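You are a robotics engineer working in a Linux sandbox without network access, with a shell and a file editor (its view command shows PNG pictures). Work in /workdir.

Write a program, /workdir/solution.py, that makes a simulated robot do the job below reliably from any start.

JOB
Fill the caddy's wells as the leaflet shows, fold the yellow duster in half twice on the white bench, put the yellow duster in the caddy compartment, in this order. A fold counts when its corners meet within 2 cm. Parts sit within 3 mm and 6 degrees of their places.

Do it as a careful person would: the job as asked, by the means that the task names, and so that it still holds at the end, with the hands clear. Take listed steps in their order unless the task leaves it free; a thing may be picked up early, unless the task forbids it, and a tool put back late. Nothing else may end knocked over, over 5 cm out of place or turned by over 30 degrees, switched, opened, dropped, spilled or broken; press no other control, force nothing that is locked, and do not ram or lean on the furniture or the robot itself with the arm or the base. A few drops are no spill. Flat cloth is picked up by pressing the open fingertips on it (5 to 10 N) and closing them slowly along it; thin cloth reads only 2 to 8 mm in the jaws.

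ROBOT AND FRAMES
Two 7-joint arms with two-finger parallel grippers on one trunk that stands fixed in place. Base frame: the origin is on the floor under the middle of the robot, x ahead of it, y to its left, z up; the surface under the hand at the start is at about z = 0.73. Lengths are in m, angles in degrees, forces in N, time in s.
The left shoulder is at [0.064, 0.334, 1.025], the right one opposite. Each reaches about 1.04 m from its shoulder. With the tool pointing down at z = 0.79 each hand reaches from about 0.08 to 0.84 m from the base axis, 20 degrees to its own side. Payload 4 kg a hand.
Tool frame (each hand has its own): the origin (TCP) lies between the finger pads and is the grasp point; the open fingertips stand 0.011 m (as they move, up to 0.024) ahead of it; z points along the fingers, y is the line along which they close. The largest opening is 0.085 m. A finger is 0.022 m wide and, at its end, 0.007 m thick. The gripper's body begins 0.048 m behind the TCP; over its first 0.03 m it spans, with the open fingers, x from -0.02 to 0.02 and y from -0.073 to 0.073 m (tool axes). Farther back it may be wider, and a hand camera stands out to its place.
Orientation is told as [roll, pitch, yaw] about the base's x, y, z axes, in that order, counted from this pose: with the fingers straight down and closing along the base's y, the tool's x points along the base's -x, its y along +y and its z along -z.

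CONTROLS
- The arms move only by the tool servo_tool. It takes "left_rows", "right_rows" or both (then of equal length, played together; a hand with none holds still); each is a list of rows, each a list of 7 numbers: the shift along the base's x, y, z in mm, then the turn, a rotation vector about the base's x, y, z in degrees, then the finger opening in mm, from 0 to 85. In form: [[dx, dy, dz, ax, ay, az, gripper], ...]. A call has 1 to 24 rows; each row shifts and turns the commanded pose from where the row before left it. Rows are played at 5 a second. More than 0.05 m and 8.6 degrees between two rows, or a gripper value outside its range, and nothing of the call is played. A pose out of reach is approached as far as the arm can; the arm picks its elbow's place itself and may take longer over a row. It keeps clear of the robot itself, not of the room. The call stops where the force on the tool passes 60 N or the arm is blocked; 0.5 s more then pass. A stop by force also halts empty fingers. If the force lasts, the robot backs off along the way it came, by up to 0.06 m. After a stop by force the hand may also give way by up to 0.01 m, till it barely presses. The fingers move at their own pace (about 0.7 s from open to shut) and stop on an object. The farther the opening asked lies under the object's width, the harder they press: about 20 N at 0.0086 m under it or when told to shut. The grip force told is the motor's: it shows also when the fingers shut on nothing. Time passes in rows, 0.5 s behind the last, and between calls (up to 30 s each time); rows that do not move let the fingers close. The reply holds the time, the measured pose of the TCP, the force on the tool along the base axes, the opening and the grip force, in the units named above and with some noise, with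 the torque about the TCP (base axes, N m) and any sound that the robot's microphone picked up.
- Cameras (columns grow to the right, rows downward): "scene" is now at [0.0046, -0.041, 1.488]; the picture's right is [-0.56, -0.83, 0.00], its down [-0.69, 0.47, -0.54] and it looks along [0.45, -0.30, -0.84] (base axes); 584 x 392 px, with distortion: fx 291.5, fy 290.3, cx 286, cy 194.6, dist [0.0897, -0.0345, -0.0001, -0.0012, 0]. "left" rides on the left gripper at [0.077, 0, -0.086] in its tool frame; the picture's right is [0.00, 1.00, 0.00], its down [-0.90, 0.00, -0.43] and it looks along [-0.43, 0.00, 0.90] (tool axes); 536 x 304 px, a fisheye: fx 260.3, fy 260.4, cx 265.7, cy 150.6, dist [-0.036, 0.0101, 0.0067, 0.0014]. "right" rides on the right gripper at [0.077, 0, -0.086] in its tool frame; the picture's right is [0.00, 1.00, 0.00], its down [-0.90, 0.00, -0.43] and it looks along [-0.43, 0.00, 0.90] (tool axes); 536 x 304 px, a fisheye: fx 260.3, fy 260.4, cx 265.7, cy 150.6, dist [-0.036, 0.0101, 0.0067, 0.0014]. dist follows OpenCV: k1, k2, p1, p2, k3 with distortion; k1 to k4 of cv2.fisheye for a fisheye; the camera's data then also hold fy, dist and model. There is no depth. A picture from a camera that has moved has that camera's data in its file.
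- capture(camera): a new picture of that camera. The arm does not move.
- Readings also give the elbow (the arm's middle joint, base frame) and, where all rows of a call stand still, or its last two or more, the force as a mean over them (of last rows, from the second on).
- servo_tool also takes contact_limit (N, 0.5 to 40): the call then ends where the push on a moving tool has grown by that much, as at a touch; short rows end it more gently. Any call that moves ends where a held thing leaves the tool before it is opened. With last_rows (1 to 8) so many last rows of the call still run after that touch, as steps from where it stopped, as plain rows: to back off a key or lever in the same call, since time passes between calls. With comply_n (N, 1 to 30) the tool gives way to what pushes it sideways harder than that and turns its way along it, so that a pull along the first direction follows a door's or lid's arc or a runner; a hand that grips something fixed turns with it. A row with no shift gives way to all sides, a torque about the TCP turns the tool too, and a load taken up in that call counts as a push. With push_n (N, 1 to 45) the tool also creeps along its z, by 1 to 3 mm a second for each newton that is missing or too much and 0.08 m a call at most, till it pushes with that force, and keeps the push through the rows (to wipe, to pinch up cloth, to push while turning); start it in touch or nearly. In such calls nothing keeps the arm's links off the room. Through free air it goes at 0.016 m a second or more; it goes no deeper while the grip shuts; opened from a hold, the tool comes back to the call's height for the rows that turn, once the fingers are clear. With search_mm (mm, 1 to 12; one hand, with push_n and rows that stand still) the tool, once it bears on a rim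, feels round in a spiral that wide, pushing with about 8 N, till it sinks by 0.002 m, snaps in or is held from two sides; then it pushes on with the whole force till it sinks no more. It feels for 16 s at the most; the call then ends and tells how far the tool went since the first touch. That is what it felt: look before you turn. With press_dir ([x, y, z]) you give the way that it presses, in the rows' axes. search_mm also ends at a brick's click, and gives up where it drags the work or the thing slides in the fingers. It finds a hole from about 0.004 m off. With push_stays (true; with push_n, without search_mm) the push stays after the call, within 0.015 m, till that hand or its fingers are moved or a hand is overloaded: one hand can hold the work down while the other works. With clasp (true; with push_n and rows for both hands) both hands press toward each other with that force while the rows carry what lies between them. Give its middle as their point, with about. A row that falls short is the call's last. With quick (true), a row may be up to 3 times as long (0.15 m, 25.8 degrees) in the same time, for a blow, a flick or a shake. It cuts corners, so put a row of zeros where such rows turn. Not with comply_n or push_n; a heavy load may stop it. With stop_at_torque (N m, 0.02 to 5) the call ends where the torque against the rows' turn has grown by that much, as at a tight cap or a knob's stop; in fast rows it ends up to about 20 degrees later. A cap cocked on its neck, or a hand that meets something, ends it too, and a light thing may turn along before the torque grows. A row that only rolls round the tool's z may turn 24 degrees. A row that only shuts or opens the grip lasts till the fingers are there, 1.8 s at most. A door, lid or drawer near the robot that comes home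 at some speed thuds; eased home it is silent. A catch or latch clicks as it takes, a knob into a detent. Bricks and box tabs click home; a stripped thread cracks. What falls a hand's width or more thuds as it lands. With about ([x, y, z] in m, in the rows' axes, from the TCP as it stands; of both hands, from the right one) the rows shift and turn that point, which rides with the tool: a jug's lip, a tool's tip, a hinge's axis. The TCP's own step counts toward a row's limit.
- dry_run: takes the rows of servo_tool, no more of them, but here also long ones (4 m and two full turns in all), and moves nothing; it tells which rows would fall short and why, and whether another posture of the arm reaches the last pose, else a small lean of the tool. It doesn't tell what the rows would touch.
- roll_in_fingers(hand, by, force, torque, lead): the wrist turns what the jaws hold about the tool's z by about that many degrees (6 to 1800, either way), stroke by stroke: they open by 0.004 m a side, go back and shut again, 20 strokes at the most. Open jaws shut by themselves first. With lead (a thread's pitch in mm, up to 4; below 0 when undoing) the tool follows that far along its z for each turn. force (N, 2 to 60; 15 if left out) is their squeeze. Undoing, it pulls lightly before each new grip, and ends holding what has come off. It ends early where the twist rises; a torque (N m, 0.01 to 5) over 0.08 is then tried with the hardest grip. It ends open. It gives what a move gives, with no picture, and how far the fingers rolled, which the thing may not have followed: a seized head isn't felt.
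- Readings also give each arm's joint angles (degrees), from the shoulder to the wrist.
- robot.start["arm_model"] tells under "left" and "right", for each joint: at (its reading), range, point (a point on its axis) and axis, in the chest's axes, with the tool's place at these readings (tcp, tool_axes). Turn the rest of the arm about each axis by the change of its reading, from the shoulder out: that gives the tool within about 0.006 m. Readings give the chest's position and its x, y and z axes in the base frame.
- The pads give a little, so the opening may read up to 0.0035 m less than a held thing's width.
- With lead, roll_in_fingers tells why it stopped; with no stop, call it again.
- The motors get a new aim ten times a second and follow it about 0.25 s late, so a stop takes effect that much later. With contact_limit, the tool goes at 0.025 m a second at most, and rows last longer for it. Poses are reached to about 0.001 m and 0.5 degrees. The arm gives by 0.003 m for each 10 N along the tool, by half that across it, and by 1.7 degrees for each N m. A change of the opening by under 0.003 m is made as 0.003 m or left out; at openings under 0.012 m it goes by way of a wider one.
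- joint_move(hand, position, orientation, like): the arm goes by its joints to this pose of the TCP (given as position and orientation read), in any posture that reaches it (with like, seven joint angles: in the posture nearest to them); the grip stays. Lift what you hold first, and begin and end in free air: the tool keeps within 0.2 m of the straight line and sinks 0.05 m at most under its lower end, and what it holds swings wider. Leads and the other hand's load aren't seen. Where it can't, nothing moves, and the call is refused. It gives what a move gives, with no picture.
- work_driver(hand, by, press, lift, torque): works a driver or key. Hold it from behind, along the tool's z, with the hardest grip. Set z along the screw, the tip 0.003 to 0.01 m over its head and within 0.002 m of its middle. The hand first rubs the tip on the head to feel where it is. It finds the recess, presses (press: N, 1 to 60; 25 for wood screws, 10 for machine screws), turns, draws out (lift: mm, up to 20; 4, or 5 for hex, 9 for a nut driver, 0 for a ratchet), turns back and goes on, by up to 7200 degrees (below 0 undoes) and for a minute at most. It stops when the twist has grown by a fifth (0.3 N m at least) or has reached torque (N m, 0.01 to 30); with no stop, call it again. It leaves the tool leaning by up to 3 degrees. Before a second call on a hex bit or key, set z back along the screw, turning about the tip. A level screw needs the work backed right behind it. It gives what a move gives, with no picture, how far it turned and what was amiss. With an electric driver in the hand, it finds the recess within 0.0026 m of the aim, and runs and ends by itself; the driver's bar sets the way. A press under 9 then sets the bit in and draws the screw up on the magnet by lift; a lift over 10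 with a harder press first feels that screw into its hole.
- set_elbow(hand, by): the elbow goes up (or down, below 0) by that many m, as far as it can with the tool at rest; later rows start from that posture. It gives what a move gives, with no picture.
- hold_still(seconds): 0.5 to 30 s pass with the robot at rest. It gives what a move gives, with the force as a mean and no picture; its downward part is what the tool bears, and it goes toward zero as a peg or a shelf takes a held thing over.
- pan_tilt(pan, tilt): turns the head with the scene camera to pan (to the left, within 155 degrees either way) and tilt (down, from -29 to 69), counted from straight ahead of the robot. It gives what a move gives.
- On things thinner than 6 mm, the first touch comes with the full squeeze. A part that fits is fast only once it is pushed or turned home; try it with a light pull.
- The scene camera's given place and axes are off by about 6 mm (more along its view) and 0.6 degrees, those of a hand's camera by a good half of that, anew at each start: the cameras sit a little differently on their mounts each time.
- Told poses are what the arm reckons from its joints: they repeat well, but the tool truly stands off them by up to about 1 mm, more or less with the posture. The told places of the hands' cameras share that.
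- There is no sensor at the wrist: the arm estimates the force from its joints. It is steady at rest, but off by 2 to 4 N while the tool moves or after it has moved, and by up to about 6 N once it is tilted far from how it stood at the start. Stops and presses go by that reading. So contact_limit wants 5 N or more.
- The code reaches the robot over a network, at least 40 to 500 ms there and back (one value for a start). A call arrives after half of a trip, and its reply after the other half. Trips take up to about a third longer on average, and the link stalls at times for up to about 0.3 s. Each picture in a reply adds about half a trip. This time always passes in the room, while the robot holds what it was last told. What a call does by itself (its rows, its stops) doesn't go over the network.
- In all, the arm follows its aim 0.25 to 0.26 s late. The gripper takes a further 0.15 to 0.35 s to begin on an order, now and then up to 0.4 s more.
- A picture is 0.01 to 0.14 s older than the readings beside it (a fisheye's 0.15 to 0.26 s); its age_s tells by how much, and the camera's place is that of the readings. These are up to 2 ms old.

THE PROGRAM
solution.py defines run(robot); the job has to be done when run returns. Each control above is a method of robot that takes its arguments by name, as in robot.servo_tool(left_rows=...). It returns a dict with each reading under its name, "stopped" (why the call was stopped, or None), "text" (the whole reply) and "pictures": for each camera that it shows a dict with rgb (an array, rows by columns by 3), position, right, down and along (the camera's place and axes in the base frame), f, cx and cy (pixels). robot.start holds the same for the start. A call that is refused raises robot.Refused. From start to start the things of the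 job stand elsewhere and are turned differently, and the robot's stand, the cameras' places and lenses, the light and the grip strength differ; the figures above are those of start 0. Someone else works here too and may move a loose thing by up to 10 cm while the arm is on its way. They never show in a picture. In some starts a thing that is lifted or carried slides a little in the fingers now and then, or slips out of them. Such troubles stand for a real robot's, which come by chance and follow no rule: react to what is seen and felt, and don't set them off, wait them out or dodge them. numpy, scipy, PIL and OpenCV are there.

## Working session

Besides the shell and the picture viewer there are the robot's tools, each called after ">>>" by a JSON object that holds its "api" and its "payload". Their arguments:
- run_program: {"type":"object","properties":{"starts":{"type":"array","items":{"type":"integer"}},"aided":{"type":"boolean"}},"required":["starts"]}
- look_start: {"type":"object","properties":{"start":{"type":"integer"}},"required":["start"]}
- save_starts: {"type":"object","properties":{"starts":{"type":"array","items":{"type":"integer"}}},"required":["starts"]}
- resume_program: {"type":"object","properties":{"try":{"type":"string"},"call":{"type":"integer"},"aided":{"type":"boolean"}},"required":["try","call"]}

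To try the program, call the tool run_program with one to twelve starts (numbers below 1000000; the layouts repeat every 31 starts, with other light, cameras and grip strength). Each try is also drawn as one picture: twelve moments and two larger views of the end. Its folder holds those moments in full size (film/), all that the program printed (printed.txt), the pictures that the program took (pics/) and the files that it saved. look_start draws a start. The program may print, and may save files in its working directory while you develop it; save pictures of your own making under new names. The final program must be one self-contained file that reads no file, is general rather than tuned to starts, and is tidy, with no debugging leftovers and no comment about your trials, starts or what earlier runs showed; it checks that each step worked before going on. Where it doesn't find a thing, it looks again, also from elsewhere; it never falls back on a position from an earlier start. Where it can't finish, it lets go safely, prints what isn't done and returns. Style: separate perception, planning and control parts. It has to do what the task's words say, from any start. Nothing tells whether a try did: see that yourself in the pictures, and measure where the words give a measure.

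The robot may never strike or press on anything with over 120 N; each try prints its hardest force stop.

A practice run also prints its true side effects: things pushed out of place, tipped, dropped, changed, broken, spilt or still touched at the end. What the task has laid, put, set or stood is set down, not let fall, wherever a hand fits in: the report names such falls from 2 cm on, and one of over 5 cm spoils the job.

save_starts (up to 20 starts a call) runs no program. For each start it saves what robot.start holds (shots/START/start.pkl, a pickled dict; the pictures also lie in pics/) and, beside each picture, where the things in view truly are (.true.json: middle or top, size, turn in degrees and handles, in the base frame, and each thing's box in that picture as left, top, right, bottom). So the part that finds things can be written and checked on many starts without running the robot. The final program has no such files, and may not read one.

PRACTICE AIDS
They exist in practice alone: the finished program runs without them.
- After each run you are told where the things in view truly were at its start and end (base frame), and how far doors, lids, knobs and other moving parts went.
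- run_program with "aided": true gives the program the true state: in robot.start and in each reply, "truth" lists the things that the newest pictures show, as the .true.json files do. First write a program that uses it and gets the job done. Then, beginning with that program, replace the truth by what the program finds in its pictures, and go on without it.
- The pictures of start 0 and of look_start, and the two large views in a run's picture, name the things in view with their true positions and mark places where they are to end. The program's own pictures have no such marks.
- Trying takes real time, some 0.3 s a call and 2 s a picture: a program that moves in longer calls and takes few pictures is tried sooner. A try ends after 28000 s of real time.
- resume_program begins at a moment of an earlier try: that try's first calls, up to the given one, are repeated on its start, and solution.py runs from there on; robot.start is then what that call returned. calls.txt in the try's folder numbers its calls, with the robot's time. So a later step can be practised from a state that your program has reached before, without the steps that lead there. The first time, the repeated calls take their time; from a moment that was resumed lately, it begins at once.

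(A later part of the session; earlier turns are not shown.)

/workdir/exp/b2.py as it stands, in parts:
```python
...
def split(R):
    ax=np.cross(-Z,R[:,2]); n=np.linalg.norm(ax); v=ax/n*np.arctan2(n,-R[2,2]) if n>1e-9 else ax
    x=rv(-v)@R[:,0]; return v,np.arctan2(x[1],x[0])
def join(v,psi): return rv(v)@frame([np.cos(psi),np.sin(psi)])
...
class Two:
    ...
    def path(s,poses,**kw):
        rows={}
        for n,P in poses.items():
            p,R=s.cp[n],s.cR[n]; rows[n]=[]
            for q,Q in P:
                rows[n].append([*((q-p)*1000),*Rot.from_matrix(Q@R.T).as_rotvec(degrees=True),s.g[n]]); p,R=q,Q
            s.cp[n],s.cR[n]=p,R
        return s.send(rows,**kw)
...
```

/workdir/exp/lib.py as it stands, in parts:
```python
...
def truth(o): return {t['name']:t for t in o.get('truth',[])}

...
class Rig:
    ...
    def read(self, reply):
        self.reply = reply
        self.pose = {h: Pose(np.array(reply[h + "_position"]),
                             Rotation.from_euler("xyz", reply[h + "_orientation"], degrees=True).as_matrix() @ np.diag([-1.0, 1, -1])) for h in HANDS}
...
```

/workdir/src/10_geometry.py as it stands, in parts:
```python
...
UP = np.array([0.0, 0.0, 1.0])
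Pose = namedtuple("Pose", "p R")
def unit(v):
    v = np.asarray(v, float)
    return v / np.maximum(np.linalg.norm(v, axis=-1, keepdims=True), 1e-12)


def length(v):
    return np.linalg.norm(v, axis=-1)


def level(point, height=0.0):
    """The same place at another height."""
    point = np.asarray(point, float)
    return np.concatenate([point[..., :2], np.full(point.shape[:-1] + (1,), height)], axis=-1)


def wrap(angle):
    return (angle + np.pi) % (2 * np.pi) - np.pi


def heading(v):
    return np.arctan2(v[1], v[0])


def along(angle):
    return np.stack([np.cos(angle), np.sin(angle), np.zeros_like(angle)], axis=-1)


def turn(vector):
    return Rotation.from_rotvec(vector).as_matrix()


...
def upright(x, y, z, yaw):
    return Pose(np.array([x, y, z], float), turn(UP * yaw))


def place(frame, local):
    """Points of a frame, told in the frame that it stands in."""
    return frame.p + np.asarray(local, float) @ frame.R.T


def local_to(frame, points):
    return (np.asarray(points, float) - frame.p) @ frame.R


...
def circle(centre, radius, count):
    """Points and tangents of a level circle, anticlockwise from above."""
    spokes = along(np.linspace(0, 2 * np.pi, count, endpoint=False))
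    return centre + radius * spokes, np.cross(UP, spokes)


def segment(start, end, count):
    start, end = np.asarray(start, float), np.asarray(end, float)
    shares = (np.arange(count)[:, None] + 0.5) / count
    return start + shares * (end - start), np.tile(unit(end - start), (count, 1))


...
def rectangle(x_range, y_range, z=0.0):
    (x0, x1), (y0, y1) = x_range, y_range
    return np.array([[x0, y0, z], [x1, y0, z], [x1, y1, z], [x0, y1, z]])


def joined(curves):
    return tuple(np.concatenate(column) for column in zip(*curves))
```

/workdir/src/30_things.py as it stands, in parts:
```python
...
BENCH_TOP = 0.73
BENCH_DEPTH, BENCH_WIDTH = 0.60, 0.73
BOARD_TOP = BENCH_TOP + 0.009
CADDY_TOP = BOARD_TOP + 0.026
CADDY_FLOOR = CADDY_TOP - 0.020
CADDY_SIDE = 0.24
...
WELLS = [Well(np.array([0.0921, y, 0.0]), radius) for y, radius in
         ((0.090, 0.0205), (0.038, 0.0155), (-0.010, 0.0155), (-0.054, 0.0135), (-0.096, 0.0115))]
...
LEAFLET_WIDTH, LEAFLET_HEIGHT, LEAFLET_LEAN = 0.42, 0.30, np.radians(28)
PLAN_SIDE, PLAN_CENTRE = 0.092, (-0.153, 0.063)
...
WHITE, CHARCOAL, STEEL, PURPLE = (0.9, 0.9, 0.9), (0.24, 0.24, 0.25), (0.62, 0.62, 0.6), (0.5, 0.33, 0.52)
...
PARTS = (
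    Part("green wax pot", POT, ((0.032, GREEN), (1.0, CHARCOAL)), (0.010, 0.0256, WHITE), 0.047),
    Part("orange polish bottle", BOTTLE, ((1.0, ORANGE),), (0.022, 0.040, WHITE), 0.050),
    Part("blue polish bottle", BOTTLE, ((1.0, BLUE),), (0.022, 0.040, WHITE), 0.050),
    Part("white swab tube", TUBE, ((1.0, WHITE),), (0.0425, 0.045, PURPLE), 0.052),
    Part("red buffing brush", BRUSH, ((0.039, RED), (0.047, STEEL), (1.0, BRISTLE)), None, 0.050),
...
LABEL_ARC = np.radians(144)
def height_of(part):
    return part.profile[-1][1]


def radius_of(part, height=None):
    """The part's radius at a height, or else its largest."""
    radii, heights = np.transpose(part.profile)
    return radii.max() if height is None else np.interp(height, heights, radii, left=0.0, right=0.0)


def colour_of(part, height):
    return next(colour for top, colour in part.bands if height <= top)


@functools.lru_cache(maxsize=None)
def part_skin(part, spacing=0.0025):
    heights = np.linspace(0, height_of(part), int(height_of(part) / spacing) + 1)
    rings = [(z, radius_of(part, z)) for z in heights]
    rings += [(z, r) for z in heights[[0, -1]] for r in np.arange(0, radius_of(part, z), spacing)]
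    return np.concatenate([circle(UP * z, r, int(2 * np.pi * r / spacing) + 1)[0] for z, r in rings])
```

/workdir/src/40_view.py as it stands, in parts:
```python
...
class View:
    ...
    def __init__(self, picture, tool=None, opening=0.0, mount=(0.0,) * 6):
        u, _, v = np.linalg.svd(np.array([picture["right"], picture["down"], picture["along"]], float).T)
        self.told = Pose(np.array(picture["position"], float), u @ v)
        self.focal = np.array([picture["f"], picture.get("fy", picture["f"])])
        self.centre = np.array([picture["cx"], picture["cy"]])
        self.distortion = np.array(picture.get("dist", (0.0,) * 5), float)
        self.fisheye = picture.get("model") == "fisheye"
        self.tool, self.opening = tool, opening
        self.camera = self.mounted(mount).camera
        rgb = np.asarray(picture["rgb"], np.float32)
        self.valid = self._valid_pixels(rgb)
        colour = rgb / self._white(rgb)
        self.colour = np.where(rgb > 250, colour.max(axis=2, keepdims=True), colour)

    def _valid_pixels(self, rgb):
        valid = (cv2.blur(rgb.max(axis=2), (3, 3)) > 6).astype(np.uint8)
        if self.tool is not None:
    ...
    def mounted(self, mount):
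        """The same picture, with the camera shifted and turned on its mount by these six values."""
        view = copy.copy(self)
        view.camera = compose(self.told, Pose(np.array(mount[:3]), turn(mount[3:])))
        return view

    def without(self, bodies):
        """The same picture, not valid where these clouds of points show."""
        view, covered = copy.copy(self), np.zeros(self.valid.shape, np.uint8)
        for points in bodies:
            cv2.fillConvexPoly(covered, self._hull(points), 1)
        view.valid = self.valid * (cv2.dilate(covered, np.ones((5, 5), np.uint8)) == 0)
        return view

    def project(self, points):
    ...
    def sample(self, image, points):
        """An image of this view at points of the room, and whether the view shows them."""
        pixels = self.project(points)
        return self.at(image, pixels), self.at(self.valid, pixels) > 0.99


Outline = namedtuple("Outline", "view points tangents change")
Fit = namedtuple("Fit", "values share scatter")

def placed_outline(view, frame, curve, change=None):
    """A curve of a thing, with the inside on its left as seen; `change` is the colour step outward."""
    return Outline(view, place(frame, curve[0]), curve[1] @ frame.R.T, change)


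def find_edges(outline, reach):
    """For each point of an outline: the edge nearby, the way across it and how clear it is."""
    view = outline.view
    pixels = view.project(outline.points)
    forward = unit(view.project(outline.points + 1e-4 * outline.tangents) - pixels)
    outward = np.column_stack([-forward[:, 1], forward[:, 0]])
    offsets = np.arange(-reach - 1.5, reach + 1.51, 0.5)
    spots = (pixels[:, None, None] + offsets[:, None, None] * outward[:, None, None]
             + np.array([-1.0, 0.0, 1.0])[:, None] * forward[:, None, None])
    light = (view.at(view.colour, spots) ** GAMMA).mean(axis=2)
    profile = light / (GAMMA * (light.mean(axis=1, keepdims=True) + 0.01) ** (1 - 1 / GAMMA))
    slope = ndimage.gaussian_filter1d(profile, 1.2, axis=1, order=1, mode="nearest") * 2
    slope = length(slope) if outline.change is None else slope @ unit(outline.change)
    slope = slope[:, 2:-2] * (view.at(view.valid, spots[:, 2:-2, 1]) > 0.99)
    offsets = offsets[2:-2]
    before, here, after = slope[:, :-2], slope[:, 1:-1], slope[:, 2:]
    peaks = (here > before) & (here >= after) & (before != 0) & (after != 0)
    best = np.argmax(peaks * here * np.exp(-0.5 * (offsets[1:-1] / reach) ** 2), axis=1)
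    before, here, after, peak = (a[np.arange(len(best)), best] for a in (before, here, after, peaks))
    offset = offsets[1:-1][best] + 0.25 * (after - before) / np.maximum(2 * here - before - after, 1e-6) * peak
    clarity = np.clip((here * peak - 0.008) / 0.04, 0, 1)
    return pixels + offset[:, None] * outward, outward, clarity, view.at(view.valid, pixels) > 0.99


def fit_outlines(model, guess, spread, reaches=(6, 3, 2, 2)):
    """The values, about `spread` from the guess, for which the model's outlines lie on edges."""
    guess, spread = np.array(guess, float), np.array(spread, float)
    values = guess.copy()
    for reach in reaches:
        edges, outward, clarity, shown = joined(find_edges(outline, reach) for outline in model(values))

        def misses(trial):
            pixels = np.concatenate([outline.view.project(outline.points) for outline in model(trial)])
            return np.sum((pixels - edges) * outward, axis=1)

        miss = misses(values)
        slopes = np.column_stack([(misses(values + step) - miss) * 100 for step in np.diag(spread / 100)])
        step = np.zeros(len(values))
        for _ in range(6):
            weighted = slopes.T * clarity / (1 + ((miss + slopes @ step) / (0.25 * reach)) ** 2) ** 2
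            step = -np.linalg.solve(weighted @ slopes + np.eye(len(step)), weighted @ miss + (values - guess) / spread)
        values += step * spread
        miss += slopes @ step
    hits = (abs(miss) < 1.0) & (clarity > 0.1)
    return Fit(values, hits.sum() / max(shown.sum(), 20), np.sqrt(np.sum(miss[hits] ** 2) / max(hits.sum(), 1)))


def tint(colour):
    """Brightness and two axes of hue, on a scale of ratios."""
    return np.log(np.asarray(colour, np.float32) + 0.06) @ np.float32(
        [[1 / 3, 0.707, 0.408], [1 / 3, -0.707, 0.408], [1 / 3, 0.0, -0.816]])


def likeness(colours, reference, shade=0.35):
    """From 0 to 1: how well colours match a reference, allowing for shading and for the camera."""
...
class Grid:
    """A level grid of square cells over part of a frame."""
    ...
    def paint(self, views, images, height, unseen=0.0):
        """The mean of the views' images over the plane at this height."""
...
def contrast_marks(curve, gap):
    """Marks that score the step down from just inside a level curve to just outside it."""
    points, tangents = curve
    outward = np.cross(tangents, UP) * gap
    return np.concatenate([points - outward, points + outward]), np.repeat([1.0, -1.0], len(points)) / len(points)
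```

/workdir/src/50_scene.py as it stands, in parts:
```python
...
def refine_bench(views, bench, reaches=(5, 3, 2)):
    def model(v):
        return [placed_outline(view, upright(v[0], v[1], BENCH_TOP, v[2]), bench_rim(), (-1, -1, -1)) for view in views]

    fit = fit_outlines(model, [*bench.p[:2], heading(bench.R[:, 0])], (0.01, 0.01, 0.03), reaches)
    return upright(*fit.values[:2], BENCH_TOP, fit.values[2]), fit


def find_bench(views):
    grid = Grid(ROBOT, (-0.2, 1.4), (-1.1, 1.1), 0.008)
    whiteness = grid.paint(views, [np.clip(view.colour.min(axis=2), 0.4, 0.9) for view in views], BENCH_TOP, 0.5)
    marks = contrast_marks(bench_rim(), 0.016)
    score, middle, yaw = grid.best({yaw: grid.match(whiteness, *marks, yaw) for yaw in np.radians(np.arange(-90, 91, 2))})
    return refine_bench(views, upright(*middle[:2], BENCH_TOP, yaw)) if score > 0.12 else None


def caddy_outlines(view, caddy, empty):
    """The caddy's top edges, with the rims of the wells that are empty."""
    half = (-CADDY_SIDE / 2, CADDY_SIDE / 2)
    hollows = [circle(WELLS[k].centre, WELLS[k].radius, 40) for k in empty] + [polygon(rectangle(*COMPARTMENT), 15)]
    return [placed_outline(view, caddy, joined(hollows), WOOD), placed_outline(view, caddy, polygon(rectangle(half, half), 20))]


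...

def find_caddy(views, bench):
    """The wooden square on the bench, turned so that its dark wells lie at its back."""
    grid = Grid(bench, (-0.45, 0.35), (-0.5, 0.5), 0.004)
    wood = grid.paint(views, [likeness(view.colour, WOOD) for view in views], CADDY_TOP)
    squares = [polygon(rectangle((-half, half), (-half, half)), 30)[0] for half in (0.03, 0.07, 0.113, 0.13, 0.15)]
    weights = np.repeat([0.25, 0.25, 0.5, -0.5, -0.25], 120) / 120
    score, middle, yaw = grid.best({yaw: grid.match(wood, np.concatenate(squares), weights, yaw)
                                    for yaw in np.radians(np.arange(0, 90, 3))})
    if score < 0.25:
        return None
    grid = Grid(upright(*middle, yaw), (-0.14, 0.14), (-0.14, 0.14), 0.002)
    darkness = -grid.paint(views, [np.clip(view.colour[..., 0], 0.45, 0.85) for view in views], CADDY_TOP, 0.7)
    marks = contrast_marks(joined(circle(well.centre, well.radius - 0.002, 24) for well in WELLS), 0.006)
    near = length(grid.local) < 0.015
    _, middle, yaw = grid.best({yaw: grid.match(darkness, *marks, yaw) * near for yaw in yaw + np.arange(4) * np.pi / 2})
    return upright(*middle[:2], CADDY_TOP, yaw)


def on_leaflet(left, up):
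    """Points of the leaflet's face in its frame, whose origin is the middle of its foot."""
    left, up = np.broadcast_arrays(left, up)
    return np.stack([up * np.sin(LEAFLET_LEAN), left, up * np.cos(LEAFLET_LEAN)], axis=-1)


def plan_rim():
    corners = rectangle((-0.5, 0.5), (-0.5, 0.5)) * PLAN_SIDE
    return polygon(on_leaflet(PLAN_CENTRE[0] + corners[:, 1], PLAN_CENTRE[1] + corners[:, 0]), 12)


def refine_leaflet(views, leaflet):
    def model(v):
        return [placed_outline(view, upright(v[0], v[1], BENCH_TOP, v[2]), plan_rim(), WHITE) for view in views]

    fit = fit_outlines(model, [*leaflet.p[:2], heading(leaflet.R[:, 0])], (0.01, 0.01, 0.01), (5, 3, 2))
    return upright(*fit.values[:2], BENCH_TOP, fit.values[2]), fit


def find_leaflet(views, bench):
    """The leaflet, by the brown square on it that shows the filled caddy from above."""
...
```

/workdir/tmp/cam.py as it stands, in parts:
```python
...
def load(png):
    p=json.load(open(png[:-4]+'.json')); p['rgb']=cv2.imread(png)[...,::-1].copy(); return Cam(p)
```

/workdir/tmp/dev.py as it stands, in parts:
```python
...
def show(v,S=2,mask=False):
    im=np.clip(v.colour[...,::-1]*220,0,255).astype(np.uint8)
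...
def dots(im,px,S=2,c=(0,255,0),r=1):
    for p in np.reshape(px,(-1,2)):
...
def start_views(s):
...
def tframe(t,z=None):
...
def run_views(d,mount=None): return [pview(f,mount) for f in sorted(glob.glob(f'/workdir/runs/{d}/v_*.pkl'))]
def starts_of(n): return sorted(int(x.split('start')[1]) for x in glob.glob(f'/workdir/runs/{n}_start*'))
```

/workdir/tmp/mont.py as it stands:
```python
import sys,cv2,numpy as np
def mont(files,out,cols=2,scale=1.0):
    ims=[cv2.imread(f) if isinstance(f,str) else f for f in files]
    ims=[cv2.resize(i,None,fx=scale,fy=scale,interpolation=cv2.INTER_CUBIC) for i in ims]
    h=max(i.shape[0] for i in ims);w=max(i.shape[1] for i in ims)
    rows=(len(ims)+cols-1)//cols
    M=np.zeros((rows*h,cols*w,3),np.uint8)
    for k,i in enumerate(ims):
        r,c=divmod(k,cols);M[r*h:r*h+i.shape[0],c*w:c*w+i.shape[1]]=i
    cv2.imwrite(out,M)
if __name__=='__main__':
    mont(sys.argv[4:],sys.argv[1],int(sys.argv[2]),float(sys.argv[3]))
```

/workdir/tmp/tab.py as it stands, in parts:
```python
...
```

View /workdir/tmp/m.png

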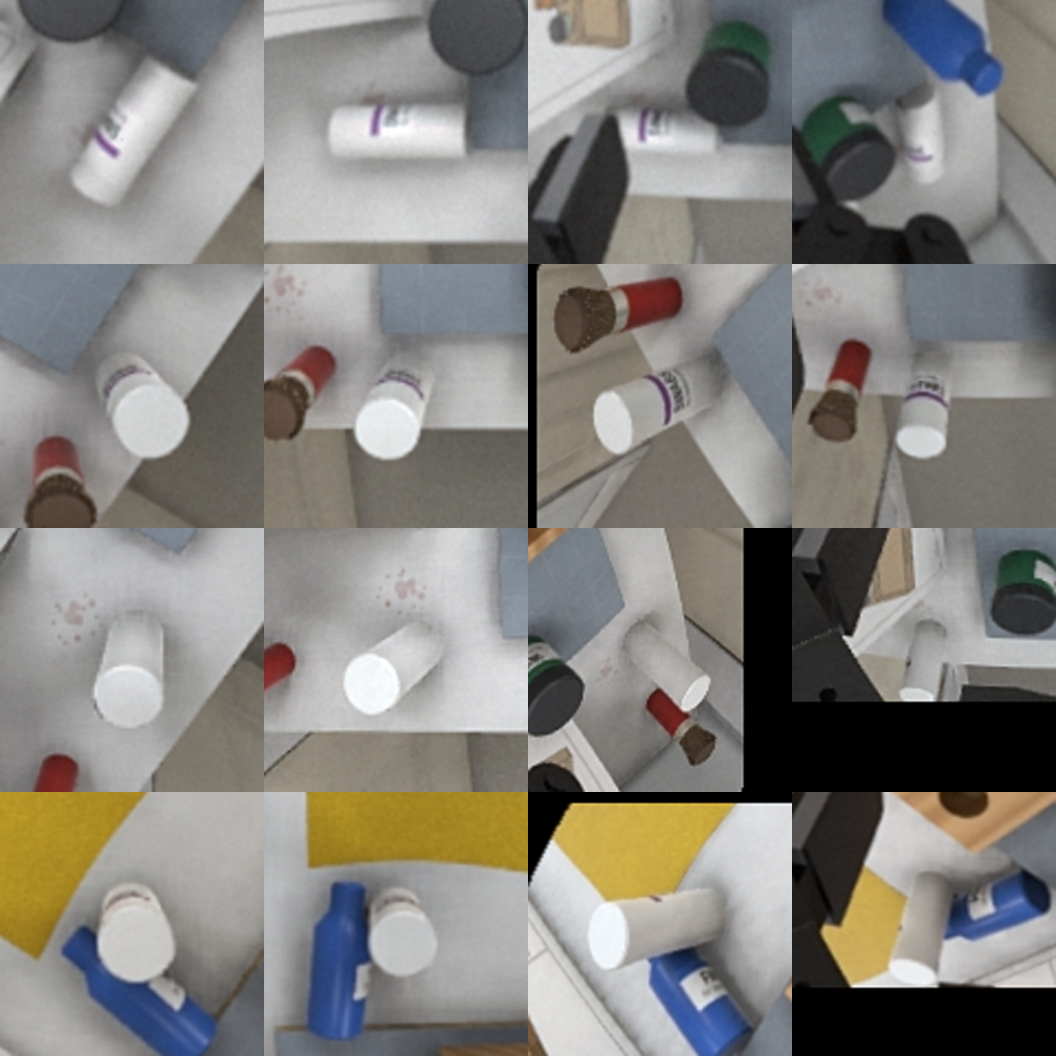

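```bash
cd /workdir && python3 - <<'P'
f='src/40_view.py'; s=open(f).read()
s=s.replace('Fit = namedtuple("Fit", "values share scatter")','Fit = namedtuple("Fit", "values hits shown")')
s=s.replace('''    """The values, about `spread` from the guess, for which the model's outlines lie on edges."""''',
'''    """The values, about `spread` from the guess, for which the model's outlines lie on edges.

    With them, for each outline, how many of its points found an edge and how many were in view.
    """''')
s=s.replace('''        edges, outward, clarity, shown = joined(find_edges(outline, reach) for outline in model(values))
''','''        outlines = model(values)
        edges, outward, clarity, shown = joined(find_edges(line, reach) for line in outlines if len(line.points))
''')
s=s.replace('''            pixels = np.concatenate([outline.view.project(outline.points) for outline in model(trial)])''',
'''            pixels = np.concatenate([line.view.project(line.points) for line in model(trial)])''')
s=s.replace('''    hits = (abs(miss) < 1.0) & (clarity > 0.1)
    return Fit(values, hits.sum() / max(shown.sum(), 20), np.sqrt(np.sum(miss[hits] ** 2) / max(hits.sum(), 1)))
''','''    owner = np.repeat(np.arange(len(outlines)), [len(line.points) for line in outlines])
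    hits = (abs(miss) < 0.8) & (clarity > 0.15)
    return Fit(values, np.bincount(owner, hits, len(outlines)), np.bincount(owner, shown, len(outlines)))


def share_found(fit, which=slice(None)):
    """The share of these outlines of a fit that lies on edges."""
    return fit.hits[which].sum() / max(fit.shown[which].sum(), 12)
''')
open(f,'w').write(s)

f='src/30_things.py'; s=open(f).read()
s=s.replace('''def colour_of(''','''def stub_of(part):
    """What shows of a part that stands in its well."""
    depth = CADDY_TOP - CADDY_FLOOR
    return part._replace(profile=((radius_of(part, depth), depth), *(ring for ring in part.profile if ring[1] > depth)))


def middle_of(part, pose):
    return place(pose, UP * height_of(part) / 2)


def colour_of(''')
s=s.replace('''def part_skin(part, spacing=0.0025):
    heights = np.linspace(0, height_of(part), int(height_of(part) / spacing) + 1)''','''def part_skin(part, spacing=0.0025):
    heights = np.linspace(part.profile[0][1], height_of(part), int(height_of(part) / spacing) + 1)''')
open(f,'w').write(s)
P
cat > src/55_parts.py <<'P'
# --------------------------------------------------------------------------------------
# Perception: the parts
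# --------------------------------------------------------------------------------------

SURE = 0.42
NO_CURVE = (np.zeros((0, 3)), np.zeros((0, 3)))


def unhidden(part, eye, points):
    """Which points of a part's surface the part itself doesn't hide from an eye in its frame."""
    rays = points[:, None] + unit(eye - points)[:, None] * np.arange(0.002, 0.06, 0.002)[:, None]
    return np.all(length(rays[..., :2]) >= radius_of(part, rays[..., 2]) - 0.0002, axis=1)


def part_edges(part, eye):
    """The flanks and the rims of a part that make edges, seen from an eye in its frame."""
    profile = np.array([(0.0, part.profile[0][1]), *part.profile, (0.0, height_of(part))])
    spokes = along(np.linspace(0, 2 * np.pi, 48, endpoint=False))
    flanks, rims, facing = [NO_CURVE], [], []
    for (r0, z0), (r1, z1) in zip(profile, profile[1:]):
        facing.append((z1 - z0) * (spokes @ eye - r0) > (r1 - r0) * (eye[2] - z0))
        if z1 - z0 > 0.003 and 0 < facing[-1].sum() < len(spokes):
            grazing = (r0 + (r1 - r0) / (z1 - z0) * (eye[2] - z0)) / length(eye[:2])
            for spoke in along(heading(eye) + np.arccos(grazing) * np.array([-1, 1])):
                flanks.append(segment(r0 * spoke + UP * z0, r1 * spoke + UP * z1, int((z1 - z0) / 0.002)))
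    for (r, z), below, above in zip(part.profile, facing, facing[1:]):
        shows = (below | above) if z == height_of(part) else (below != above)
        rims.append((UP * z + r * spokes[shows], np.cross(UP, spokes[shows])))
    return [(points[unhidden(part, eye, points)], tangents[unhidden(part, eye, points)])
            for points, tangents in (joined(flanks), joined(rims))]


def views_of(views, point, most=6):
    """The nearest of the views that show a point."""
    showing = [view for view in views if view.sample(view.valid, point[None])[1][0]]
    return sorted(showing, key=lambda view: length(view.camera.p - point))[:most]


def nudged(pose, pivot, axes, values):
    """A pose shifted along three axes and turned about them through a point of its own."""
    R = turn(axes @ values[3:6]) @ pose.R
    return Pose(place(pose, pivot) + axes @ values[:3] - R @ pivot, R)


def refine_part(views, part, pose, spread, reaches):
    """The part's pose near a guess, and the share of its edges that show there."""
    curves = [(view, curve) for view in views for curve in part_edges(part, local_to(pose, view.camera.p))]

    def model(v):
        frame = nudged(pose, UP * height_of(part) / 2, np.eye(3), v)
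        return [placed_outline(view, frame, curve) for view, curve in curves]

    fit = fit_outlines(model, np.zeros(6), spread, reaches)
    flanks, rims = share_found(fit, slice(0, None, 2)), share_found(fit, slice(1, None, 2))
    return nudged(pose, UP * height_of(part) / 2, np.eye(3), fit.values), min(share_found(fit), rims + 0.15, flanks + 0.3)


def surface_colours(view, part, pose, points, normals):
    """The colours at points of a part, and how squarely the view shows each."""
    eye = local_to(pose, view.camera.p)
    colours, shown = view.sample(view.colour, place(pose, points))
    return colours, np.maximum(np.sum(unit(eye - points) * normals, axis=1) - 0.15, 0) * shown * unhidden(part, eye, points)


def colour_agreement(views, part, pose):
    """From 0 to 1: how well the colours where the part would show are the part's."""
    heights = np.linspace(part.profile[0][1] + 0.004, height_of(part) - 0.002, 14)
    if part.label:
        heights = heights[(heights < part.label[0] - 0.003) | (heights > part.label[1] + 0.003)]
    points, tangents = joined(circle(UP * z, radius_of(part, z), 16) for z in heights)
    lid = circle(UP * height_of(part), 0.6 * part.profile[-1][0], 16)[0]
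    points, normals = np.vstack([points, lid]), np.vstack([np.cross(tangents, UP), np.tile(UP, (16, 1))])
    bands = np.searchsorted([top for top, _ in part.bands], points[:, 2])
    total = weight = 0.0
    for view in views:
        colours, facing = surface_colours(view, part, pose, points, normals)
        match = np.choose(bands, [likeness(colours, colour, 0.5) for _, colour in part.bands])
        total, weight = total + match @ facing, weight + facing.sum()
    return total / max(weight, 1.0)


def find_label(views, part, pose):
    """The turn about its axis that gives the part's pose its label, and from 0 to 1 how much of that shows."""
    low, high, colour = part.label
    angles = np.radians(np.arange(0, 360, 2))
    heights = np.linspace(max(low, part.profile[0][1] + 0.002), high, 5) + np.linspace(-0.001, 0.001, 5)
    normals = np.tile(along(angles), (len(heights), 1))
    points = normals * radius_of(part, high) + UP * np.repeat(heights, len(angles))[:, None]
    body, step = tint(colour_of(part, high)), tint(colour) - tint(colour_of(part, high))
    step[0] *= part is not PARTS[3] and part.label[2] != PURPLE
    votes = np.zeros(len(angles))
    for view in views:
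        colours, facing = surface_colours(view, part, pose, points, normals)
        shares = np.clip((tint(colours) - body) @ step / (step @ step), 0, 1).reshape(len(heights), -1)
        facing = facing.reshape(len(heights), -1)
        votes += np.clip(np.max(shares * (facing > 0), axis=0) * 4 - 1.6, -1, 1) * facing.mean(axis=0)
    apart = abs(wrap(angles[:, None] - angles))
    scores = ((apart < LABEL_ARC / 2) + 0.02 * np.cos(apart)) @ votes
    shown = (apart[np.argmax(scores)] < LABEL_ARC / 2) @ np.maximum(votes, 0)
    return wrap(angles[np.argmax(scores)] - np.pi), min(shown / 12, 1.0)


def is_lying(pose):
    return abs(pose.R[2, 2]) < 0.7


def flipped(part, pose):
    """The pose with the part's two ends changed over."""
    return Pose(place(pose, UP * height_of(part)), pose.R * [1.0, -1.0, -1.0])


def lying_pose(part, middle, yaw, support):
    R = turn(UP * yaw) @ turn([0.0, np.pi / 2, 0.0])
    return Pose(level(middle, support + radius_of(part)) - R[:, 2] * height_of(part) / 2, R)


def peaks(score, count, apart):
    """The cells of the highest peaks of a map."""
    rows, columns = np.nonzero(score == ndimage.maximum_filter(score, apart))
    order = np.argsort(-score[rows, columns])[:count]
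    return list(zip(rows[order], columns[order]))


def weakest_side(grid, layer, sides, yaw=0.0):
    """For an outline set on each cell in turn, the step down across it, mostly by its weakest side."""
    steps = [grid.match(layer, *contrast_marks(side, 0.004), yaw) for side in sides]
    return np.min(steps, axis=0) + 0.1 * np.mean(steps, axis=0)


def part_guesses(views, part, grid, free):
    """Likely poses of a part, standing or lying, on the free cells of a grid."""
    radius, height = radius_of(part), height_of(part)
    if part.bands[0][1] == WHITE:
        images = {WHITE: [np.clip(view.colour.min(axis=2), 0.6, 1.2) for view in views]}
        quarters = list(zip(*(np.split(column, 4) for column in circle(np.zeros(3), radius, 32))))
        standing = np.max([weakest_side(grid, grid.paint(views, images[WHITE], z + height, 0.8), quarters)
                           for z in (BENCH_TOP, BOARD_TOP)], axis=0)
    else:
        images = {colour: [likeness(view.colour, colour, 0.5) for view in views] for _, colour in part.bands}
        standing = sum(grid.match(grid.paint(views, images[colour_of(part, z)], BOARD_TOP - 0.003 + z),
                                  circle(np.zeros(3), 0.7 * radius_of(part, z), 12)[0], np.ones(12))
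                       for z in np.linspace(0.1, 1.0, 5) * height)
    guesses = [upright(*grid.points[cell][:2], BOARD_TOP - 0.003, 0.0) for cell in peaks(np.where(free, standing, -9), 3, 9)]
    layer = sum(grid.paint(views, pictures, BOARD_TOP + radius, np.median(pictures[0])) for pictures in images.values())
    corners = rectangle((-height / 2, height / 2), (-radius, radius))
    sides = [segment(a, b, 8) for a, b in zip(corners, np.roll(corners, -1, axis=0))]
    yaws = np.radians(np.arange(0, 180, 15))
    lying = np.array([weakest_side(grid, layer, sides, yaw) for yaw in yaws])
    for cell in peaks(np.where(free, lying.max(axis=0), -9), 2, 15):
        guess = lying_pose(part, grid.points[cell], yaws[np.argmax(lying[(slice(None), *cell)])], BOARD_TOP - 0.003)
        guesses += [guess, flipped(part, guess)]
    return guesses


def check_part(views, part, guess, rise=0.004):
    """The guess refined on the views that show it, and from 0 to 1 how sure that is the part."""
    views = views_of(views, place(guess, UP * height_of(part) * 0.7))
    if not views:
        return guess, 0.0
    lean = (0.03, 0.03, 0.15) if is_lying(guess) else (0.08, 0.08, 1e-4)
    pose, _ = refine_part(views, part, guess, (0.004, 0.004, rise, *lean), (7, 4))
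    pose, share = refine_part(views, part, pose, (0.002, 0.002, rise, *lean), (3, 2, 2))
    return pose, share * np.sqrt(colour_agreement(views, part, pose))


def right_way_up(views, part, pose):
    """The white tube looks the same from both ends but for its stripe."""
    if part.bands[0][1] != WHITE:
        return pose
    views = views_of(views, middle_of(part, pose))
    other = flipped(part, pose)
    return other if find_label(views, part, other)[1] > find_label(views, part, pose)[1] + 0.1 else pose


def find_parts(views, scene, wanted):
    """The poses of those of the wanted parts that the views show."""
    grid = Grid(scene.bench, (-BENCH_DEPTH / 2, BENCH_DEPTH / 2), (-BENCH_WIDTH / 2, BENCH_WIDTH / 2 + 0.01), 0.003)
    x, y, _ = np.moveaxis(local_to(scene.leaflet, grid.points), -1, 0)
    free = (x < 0) | (abs(y) > LEAFLET_WIDTH / 2)
    known = {part: pose for part, pose in scene.parts.items() if part not in wanted}
    for part in sorted(wanted, key=lambda part: part.bands[0][1] == WHITE):
        clear = [view.without(place(pose, part_skin(other, 0.008)) for other, pose in known.items()) for view in views]
        pose, score = max((check_part(clear, part, guess) for guess in part_guesses(clear, part, grid, free)),
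                          key=lambda found: found[1])
        if score > SURE:
            known[part] = right_way_up(clear, part, pose)
    return {part: known[part] for part in wanted if part in known}
P
cat > tmp/t.py <<'P'
from dev import *
import time
M=pickle.load(open('tmp/m23.pkl','rb'))
for s in M:
    T=tab.truth(s); V=run_views(f'023_start{s}',M[s])[3:-1]; B=tframe(T['white bench']); g=Grid(B,(-0.3,0.3),(-0.365,0.38),0.003); t0=time.time()
    free=~((g.local[...,0]>0.09)&(g.local[...,1]<0.245)); o=[]; K={}
    for p in sorted(PARTS,key=lambda p:p is PARTS[3]):
        W=[v.without(place(x,part_skin(q,.008)) for q,x in K.items()) for v in V]
        t=T[p.name]; R=[check_part(W,p,x) for x in part_guesses(W,p,g,free)]
        err=[length(middle_of(p,x)-t['centre'])*1000 for x,_ in R]; k=int(np.argmax([q for _,q in R])); K[p]=x=right_way_up(W,p,R[k][0]); lab=''
        if p.label:
            a,q=find_label(views_of(W,middle_of(p,x)),p,x); lab=' L%d,%.1f'%(np.degrees(wrap(heading((x.R@turn(UP*a))[:,0])-np.radians(t['yaw']+90))),q)
        o.append('%d e%.1f t%d q%.2f/%.2f'%(k,err[k],np.degrees(np.arccos(min(1,x.R[2,2]))),R[k][1],max([q for (x,q),e in zip(R,err) if e>8 or (p is not PARTS[3] and x.R[:,2]@R[k][0].R[:,2]<.5)]+[0]))+lab)
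    print(s,' | '.join(o),round(time.time()-t0,1))
P
python3 tmp/t.py
```

```text
0 0 e0.6 t0 q0.53/0.17 L3,1.0 | 0 e1.0 t0 q0.79/0.30 L-29,1.0 | 0 e0.7 t0 q0.66/0.18 L1,0.1 | 0 e1.3 t0 q0.76/0.14 | 0 e0.8 t0 q0.72/0.26 L13,1.0 2.9
1 0 e0.5 t1 q0.59/0.20 L-4,0.1 | 0 e0.8 t0 q0.72/0.28 L0,1.0 | 0 e0.8 t0 q0.84/0.23 L-6,0.0 | 0 e1.0 t0 q0.78/0.18 | 0 e2.4 t2 q0.73/0.49 L3,1.0 3.0
3 0 e0.2 t0 q0.72/0.20 L-109,0.5 | 0 e0.3 t0 q0.81/0.17 L57,0.0 | 0 e0.6 t0 q0.77/0.21 L2,1.0 | 0 e1.1 t0 q0.81/0.16 | 0 e0.8 t0 q0.69/0.26 L-2,1.0 3.0
5 0 e0.9 t0 q0.58/0.16 L0,0.6 | 0 e0.5 t0 q0.67/0.13 L0,1.0 | 0 e0.3 t0 q0.76/0.18 L1,1.0 | 0 e1.1 t0 q0.73/0.13 | 0 e0.7 t0 q0.78/0.49 L-17,0.0 2.7
6 0 e1.5 t0 q0.67/0.20 L1,1.0 | 4 e1.0 t90 q0.50/0.26 L-89,1.0 | 0 e1.0 t0 q0.75/0.21 L0,1.0 | 0 e0.8 t0 q0.75/0.18 | 0 e1.4 t0 q0.86/0.26 L13,0.0 2.4
9 0 e1.1 t0 q0.61/0.18 L0,0.1 | 0 e0.8 t0 q0.68/0.18 L-1,1.0 | 0 e1.3 t0 q0.73/0.27 L-2,1.0 | 0 e1.0 t0 q0.76/0.22 | 0 e1.6 t0 q0.60/0.50 L-10,1.0 3.0
14 0 e1.9 t0 q0.62/0.25 L1,1.0 | 0 e1.0 t0 q0.74/0.23 L0,0.1 | 0 e1.2 t0 q0.77/0.21 L-1,1.0 | 0 e2.1 t0 q0.74/0.19 | 0 e0.7 t0 q0.85/0.37 L-8,0.9 2.5
16 0 e2.3 t0 q0.71/0.17 L1,0.5 | 0 e2.1 t0 q0.72/0.22 L-7,0.1 | 0 e1.7 t0 q0.77/0.21 L0,0.8 | 0 e2.6 t0 q0.78/0.17 | 4 e3.3 t88 q0.63/0.33 L87,1.0 2.7
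19 0 e1.4 t0 q0.72/0.23 L-38,0.1 | 0 e0.7 t0 q0.66/0.21 L-1,1.0 | 0 e1.2 t0 q0.75/0.23 L0,1.0 | 0 e1.9 t0 q0.65/0.15 | 0 e1.0 t0 q0.74/0.19 L-10,0.0 2.7
20 0 e1.3 t0 q0.74/0.13 L0,0.1 | 0 e0.8 t0 q0.75/0.25 L-3,0.9 | 3 e5.5 t88 q0.20/0.20 L-71,1.0 | 0 e1.8 t0 q0.76/0.16 | 0 e0.8 t2 q0.60/0.29 L-145,0.0 2.6
26 0 e1.7 t0 q0.70/0.23 L-2,0.2 | 4 e0.6 t91 q0.68/0.33 L90,1.0 | 0 e8.1 t7 q0.29/0.29 L0,1.0 | 0 e1.8 t0 q0.76/0.16 | 0 e1.1 t0 q0.77/0.29 L111,0.0 2.4
27 0 e1.5 t13 q0.53/0.18 L0,1.0 | 0 e1.0 t0 q0.71/0.12 L0,1.0 | 0 e1.3 t0 q0.78/0.21 L0,0.0 | 0 e1.8 t4 q0.62/0.19 | 0 e0.6 t0 q0.64/0.36 L4,1.0 3.1
```

```bash
cd /workdir && python3 - <<'P'
f='src/55_parts.py'; s=open(f).read()
a=s.index('    corners = rectangle((-height / 2'); b=s.index('    return guesses\n')
s=s[:a]+'''    yaws = np.radians(np.arange(0, 360, 15))
    lying = np.array([weakest_side(grid, layer, sides_lying(part), yaw) for yaw in yaws])
    for cell in peaks(np.where(free, lying.max(axis=0), -9), 2, 15):
        guess = lying_pose(part, grid.points[cell], yaws[np.argmax(lying[(slice(None), *cell)])], BOARD_TOP - 0.003)
        guesses += [guess, flipped(part, guess)]
'''+s[b:]
s=s.replace('''def part_guesses(''','''def sides_lying(part):
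    """The outline from above of a part that lies along x: its foot, one flank, its top and the other flank."""
    heights = np.linspace(0.002, height_of(part) - 0.001, 12)
    flank = np.column_stack([heights - height_of(part) / 2, radius_of(part, heights), 0 * heights])
    other, forward = flank * [1, -1, 1], np.tile([1.0, 0.0, 0.0], (12, 1))
    return [segment(flank[0], other[0], 8), (other, forward), segment(other[-1], flank[-1], 8), (flank, -forward)]


def part_guesses(''')
s=s.replace("return np.min(steps, axis=0) + 0.1 * np.mean(steps, axis=0)","return np.min(steps, axis=0) + 0.3 * np.mean(steps, axis=0)")
open(f,'w').write(s)
P
cat > tmp/t2.py <<'P'
from dev import *
M=pickle.load(open('tmp/m23.pkl','rb')); out=[]
for s,i in ((1,3),(5,3),(9,3),(20,2)):
    T=tab.truth(s); V=run_views(f'023_start{s}',M[s])[3:-1]; p=PARTS[i]; c=np.array(T[p.name]['centre']); B=tframe(T['white bench']); g=Grid(B,(-0.3,0.3),(-0.365,0.38),0.003)
    free=~((g.local[...,0]>0.09)&(g.local[...,1]<0.245)); R=[check_part(V,p,x) for x in part_guesses(V,p,g,free)]
    print(s,[(local_to(B,middle_of(p,x)).round(3).tolist(),round(q,2)) for x,q in R])
    x,q=max([r for r in R if i==2 or length(middle_of(p,r[0])-c)>.008],key=lambda r:r[1])
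    for v in (views_of(V,middle_of(p,x),4)*4)[:4]:
        a,b=v.project(middle_of(p,x)[None])[0].astype(int); im=dots(show(v,2),v.project(place(x,joined(part_edges(p,local_to(x,v.camera.p)))[0])))
        out.append(cv2.copyMakeBorder(im,120,120,120,120,0)[2*b:2*b+240,2*a:2*a+240])
mont(out,'tmp/m.png',4,1)
P
python3 tmp/t2.py
```

```text
1 [([0.023, 0.327, 0.034], np.float64(0.73)), ([-0.234, -0.134, 0.04], np.float64(0.29)), ([-0.192, 0.304, 0.043], np.float64(0.29)), ([-0.277, -0.232, 0.016], np.float64(0.32)), ([-0.273, -0.232, 0.016], np.float64(0.31)), ([-0.28, -0.28, 0.016], np.float64(0.34)), ([-0.279, -0.281, 0.019], 0.0)]
5 [([0.136, 0.327, 0.035], np.float64(0.78)), ([-0.262, -0.185, 0.035], np.float64(0.26)), ([-0.14, 0.355, 0.038], np.float64(0.43)), ([-0.143, 0.346, 0.017], np.float64(0.28)), ([-0.143, 0.349, 0.021], np.float64(0.41)), ([0.167, 0.331, 0.012], np.float64(0.35)), ([0.168, 0.331, 0.012], np.float64(0.29))]
9 [([-0.006, 0.023, 0.035], np.float64(0.6)), ([-0.163, 0.355, 0.041], np.float64(0.53)), ([0.035, -0.301, 0.036], np.float64(0.29)), ([-0.19, -0.244, 0.021], np.float64(0.46)), ([-0.189, -0.246, 0.022], np.float64(0.5)), ([-0.213, -0.221, 0.022], np.float64(0.45)), ([-0.213, -0.221, 0.022], np.float64(0.48))]
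20 [([0.028, 0.033, 0.044], np.float64(0.14)), ([0.001, 0.232, 0.047], np.float64(0.03)), ([0.042, 0.246, 0.042], np.float64(0.02)), ([0.028, 0.041, 0.014], np.float64(0.5)), ([0.028, 0.042, 0.015], np.float64(0.31)), ([0.001, 0.157, 0.018], np.float64(0.02)), ([0.0, 0.159, 0.018], np.float64(0.02))]
```

View /workdir/tmp/m.png

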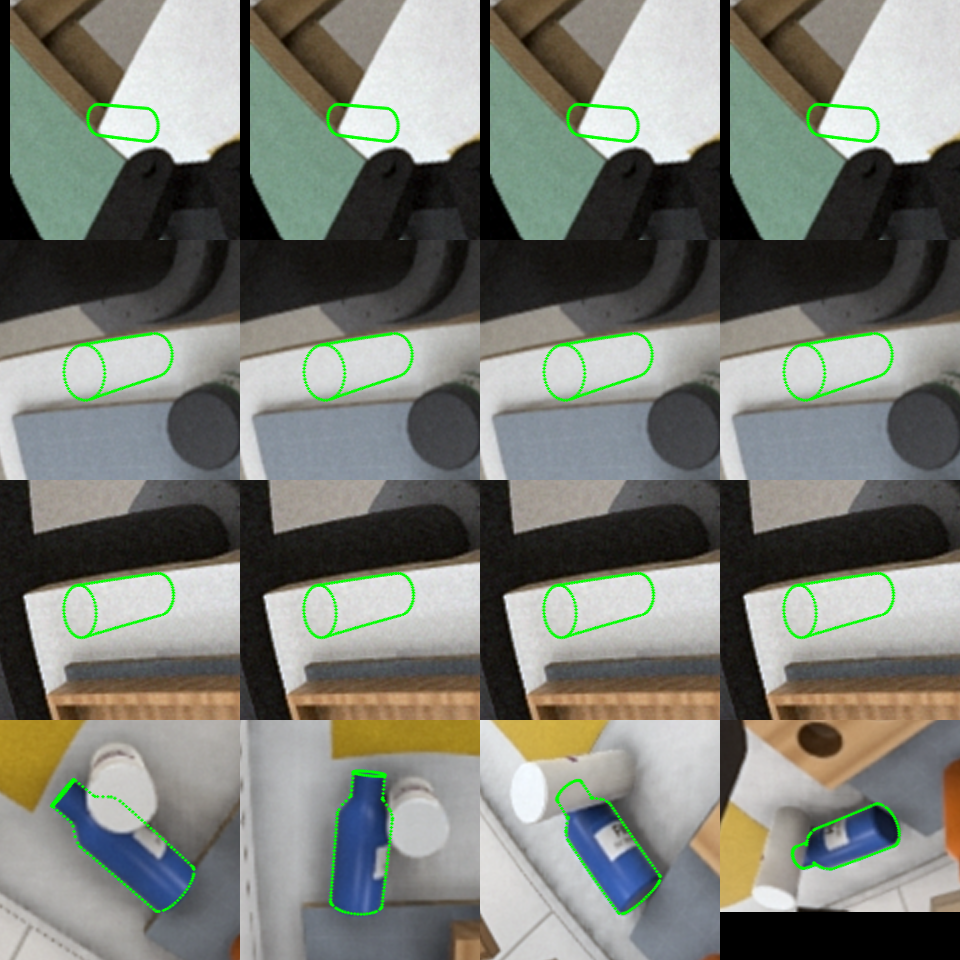

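```bash
cd /workdir && python3 - <<'P'
f='src/40_view.py'; s=open(f).read()
s=s.replace('''        self.colour = np.where(rgb > 250, colour.max(axis=2, keepdims=True), colour)
''','''        self.colour = np.where(rgb > 250, colour.max(axis=2, keepdims=True), colour)
        slopes = length(cv2.Sobel(self.colour, -1, 1, 0) / 8)
        self.grain = np.median(slopes[(self.valid > 0) & (rgb.max(axis=2) < 250) & (self.colour.max(axis=2) > 0.45)])
''')
s=s.replace("clarity = np.clip((here * peak - 0.008) / 0.04, 0, 1)","clarity = np.clip((here * peak - 0.004 - 1.6 * view.grain) / 0.04, 0, 1)")
s=s.replace("(clarity > 0.15)","(clarity > 0.1)")
open(f,'w').write(s)
P
python3 - <<'P'
import sys; sys.path.insert(0,'/workdir/tmp')
from dev import *
print([(s,round(float(run_views(f'023_start{s}')[4].grain),4)) for s in starts_of('023')])
P
python3 tmp/t.py | sed 's/ L[-0-9]*,[0-9.]*//g'
```

```text
[(0, 0.0085), (1, 0.0147), (3, 0.006), (5, 0.0139), (6, 0.0108), (9, 0.0124), (14, 0.0137), (16, 0.0161), (19, 0.0114), (20, 0.0132), (26, 0.0147), (27, 0.0084)]
0 0 e0.6 t0 q0.51/0.21 | 0 e1.0 t0 q0.79/0.29 | 0 e0.7 t0 q0.65/0.14 | 0 e1.3 t0 q0.76/0.12 | 0 e0.8 t0 q0.71/0.25 3.5
1 0 e0.5 t1 q0.59/0.13 | 0 e0.8 t0 q0.72/0.21 | 0 e0.8 t0 q0.83/0.13 | 0 e1.0 t0 q0.77/0.14 | 0 e2.4 t2 q0.75/0.19 3.6
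3 0 e0.2 t0 q0.71/0.14 | 0 e0.3 t0 q0.79/0.14 | 0 e0.6 t0 q0.77/0.20 | 0 e1.1 t0 q0.81/0.13 | 0 e0.8 t0 q0.68/0.34 3.6
5 0 e0.9 t0 q0.58/0.09 | 0 e0.5 t0 q0.67/0.09 | 0 e0.3 t0 q0.75/0.12 | 0 e1.1 t0 q0.73/0.09 | 0 e0.7 t0 q0.76/0.28 3.3
6 0 e1.5 t0 q0.67/0.16 | 3 e1.0 t90 q0.50/0.22 | 0 e1.0 t0 q0.75/0.16 | 0 e0.8 t0 q0.75/0.11 | 0 e1.4 t0 q0.86/0.31 3.1
9 0 e1.1 t0 q0.60/0.20 | 0 e0.8 t0 q0.68/0.10 | 0 e1.3 t0 q0.72/0.18 | 0 e1.0 t0 q0.75/0.11 | 0 e1.6 t0 q0.59/0.30 3.5
14 0 e1.9 t0 q0.62/0.17 | 0 e1.0 t0 q0.74/0.16 | 0 e1.2 t0 q0.77/0.15 | 0 e2.1 t0 q0.74/0.14 | 0 e0.7 t0 q0.82/0.33 3.2
16 0 e2.3 t0 q0.70/0.15 | 0 e2.1 t0 q0.72/0.17 | 0 e1.7 t0 q0.76/0.11 | 0 e2.5 t0 q0.78/0.13 | 3 e3.3 t88 q0.60/0.32 3.3
19 0 e1.4 t0 q0.72/0.17 | 0 e0.7 t0 q0.66/0.16 | 0 e1.2 t0 q0.75/0.17 | 0 e1.9 t0 q0.64/0.13 | 0 e1.0 t0 q0.70/0.19 3.4
20 0 e1.3 t0 q0.73/0.17 | 0 e0.8 t0 q0.74/0.22 | 3 e0.3 t90 q0.50/0.27 | 0 e1.8 t0 q0.76/0.12 | 0 e0.7 t1 q0.65/0.39 3.3
26 0 e1.8 t0 q0.70/0.28 | 3 e0.6 t91 q0.68/0.32 | 0 e8.0 t7 q0.28/0.28 | 0 e1.8 t0 q0.76/0.12 | 0 e1.1 t0 q0.76/0.32 3.3
27 0 e1.5 t13 q0.54/0.15 | 0 e1.0 t0 q0.71/0.12 | 0 e1.3 t0 q0.78/0.17 | 0 e1.8 t4 q0.61/0.16 | 0 e0.6 t0 q0.62/0.31 3.9
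```

```bash
cd /workdir && cat >> src/50_scene.py <<'P'


def read_plan(views, leaflet):
    """The parts in the order of the wells, from their tops in the leaflet's view from above; None if unclear."""
    spots = np.array([circle(well.centre, well.radius / 3, 8)[0] for well in WELLS]) * PLAN_SIDE / CADDY_SIDE
    points = place(leaflet, on_leaflet(PLAN_CENTRE[0] + spots[..., 1], PLAN_CENTRE[1] + spots[..., 0]))
    seen = [view.sample(view.colour, points) for view in sorted(views, key=lambda view: length(view.camera.p - points[2, 0]))]
    seen = [np.median(colours, axis=1) for colours, shown in seen if shown.all()][:3]
    if not seen:
        return None
    tops = tint([colour_of(part, height_of(part)) for part in PARTS])
    unlike = length((tint(np.mean(seen, axis=0))[:, None] - tops) * [0.3, 1.0, 1.0])
    misfit = np.array([[part.profile[1][0] > well.radius for part in PARTS] for well in WELLS])
    wells, order = optimize.linear_sum_assignment(unlike + 10 * misfit)
    return [PARTS[k] for k in order] if unlike[wells, order].max() < 0.6 else None
P
python3 - <<'P'
f='src/50_scene.py'; s=open(f).read()
s=s.replace('''def find_caddy(''','''def calibrate(views, caddy, empty):
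    """The caddy's pose and the camera's place on its mount, from views with the hand turned different ways."""
    def model(v):
        return [line for view in views for line in caddy_outlines(view.mounted(v[4:]), upright(*v[:4]), empty)]

    fit = fit_outlines(model, [*caddy.p[:2], CADDY_TOP, heading(caddy.R[:, 0])] + [0.0] * 6,
                       [0.004, 0.004, 0.0004, 0.02] + [0.003] * 3 + [0.006] * 3, (8, 6, 4, 3, 2, 2))
    return upright(*fit.values[:2], CADDY_TOP, fit.values[3]), fit


def find_caddy(''')
s=s.replace("misfit = np.array([[part.profile[1][0] > well.radius","misfit = np.array([[radius_of(part, 0.01) > well.radius")
open(f,'w').write(s)
P
cat > tmp/t2.py <<'P'
from dev import *
M=pickle.load(open('tmp/m23.pkl','rb')); out=[]
for s in M:
    A=run_views(f'023_start{s}',M[s]); V=A[3:-1]; S=list(start_views(s).values()); B,_=find_bench(S); L,f=find_leaflet(S,B)
    B,fb=refine_bench(V,B); L=Pose(L.p,B.R); c=place(L,on_leaflet(*PLAN_CENTRE)); W=views_of(V,c,3); L2,f=refine_leaflet(W,L); r=read_plan(W,L2)
    spots = np.array([circle(well.centre, well.radius / 3, 8)[0] for well in WELLS]) * PLAN_SIDE / CADDY_SIDE
    points = place(L2, on_leaflet(PLAN_CENTRE[0] + spots[..., 1], PLAN_CENTRE[1] + spots[..., 0]))
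    t=tab.truth(s).get('polishing kit leaflet')
    print(s,len(W),round(share_found(f),2),round(share_found(fb),2),t and local_to(L2,t['centre']),r and [p.name[:3] for p in r], length((tint(np.median(W[0].sample(W[0].colour,points)[0],axis=1))-tint([colour_of(p,height_of(p)) for p in PARTS]))*[.3,1,1]))
    v=W[0]; a,b=v.project(c[None])[0].astype(int); im=dots(dots(show(v,2),v.project(points.mean(1))),v.project(place(L2,plan_rim()[0])),c=(0,0,255))
    out.append(cv2.copyMakeBorder(im,120,120,120,120,0)[2*b:2*b+240,2*a:2*a+240])
mont(out,'tmp/m.png',4,1)
P
python3 tmp/t2.py
```

```text
0 1 0.5 0.78 [0.0891 0.0013 0.133 ] ['gre', 'ora', 'blu', 'whi', 'red'] [0.0661 0.3394 0.1942 0.0569 0.0441]
1 2 0.57 0.84 [0.0938 0.0011 0.133 ] ['gre', 'ora', 'blu', 'whi', 'red'] [0.077  0.419  0.4015 0.1799 0.0821]
3 1 0.31 0.92 [0.0837 0.0045 0.133 ] ['gre', 'ora', 'blu', 'whi', 'red'] [0.0578 0.3566 0.3885 0.1393 0.0312]
5 2 0.28 0.88 [0.092  0.0075 0.133 ] None [0.3543 0.6261 0.9596 0.4291 0.1032]
6 1 0.35 0.74 [0.118  0.0039 0.133 ] None [0.4764 0.6208 1.075  0.4725 0.3828]
9 2 0.41 0.94 [0.0918 0.0018 0.133 ] ['gre', 'ora', 'blu', 'whi', 'red'] [0.0755 0.3651 0.305  0.1017 0.0758]
14 1 0.66 0.9 None None [0.0478 0.3619 0.2521 0.0613 0.0382]
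16 2 0.48 0.73 None None [0.1717 0.6189 0.8107 0.8318 0.6121]
19 2 0.49 0.77 None ['gre', 'ora', 'blu', 'whi', 'red'] [0.067  0.3224 0.2474 0.0759 0.0683]
20 1 0.5 0.75 [0.089  0.0003 0.133 ] ['gre', 'ora', 'blu', 'whi', 'red'] [0.0562 0.343  0.1899 0.064  0.0385]
26 1 0.5 0.81 [0.088  0.0003 0.133 ] ['gre', 'ora', 'blu', 'whi', 'red'] [0.0482 0.3538 0.2125 0.063  0.0331]
27 3 0.51 0.93 [0.0948 0.0006 0.133 ] ['gre', 'ora', 'blu', 'whi', 'red'] [0.0979 0.3918 0.3207 0.1339 0.0788]
```

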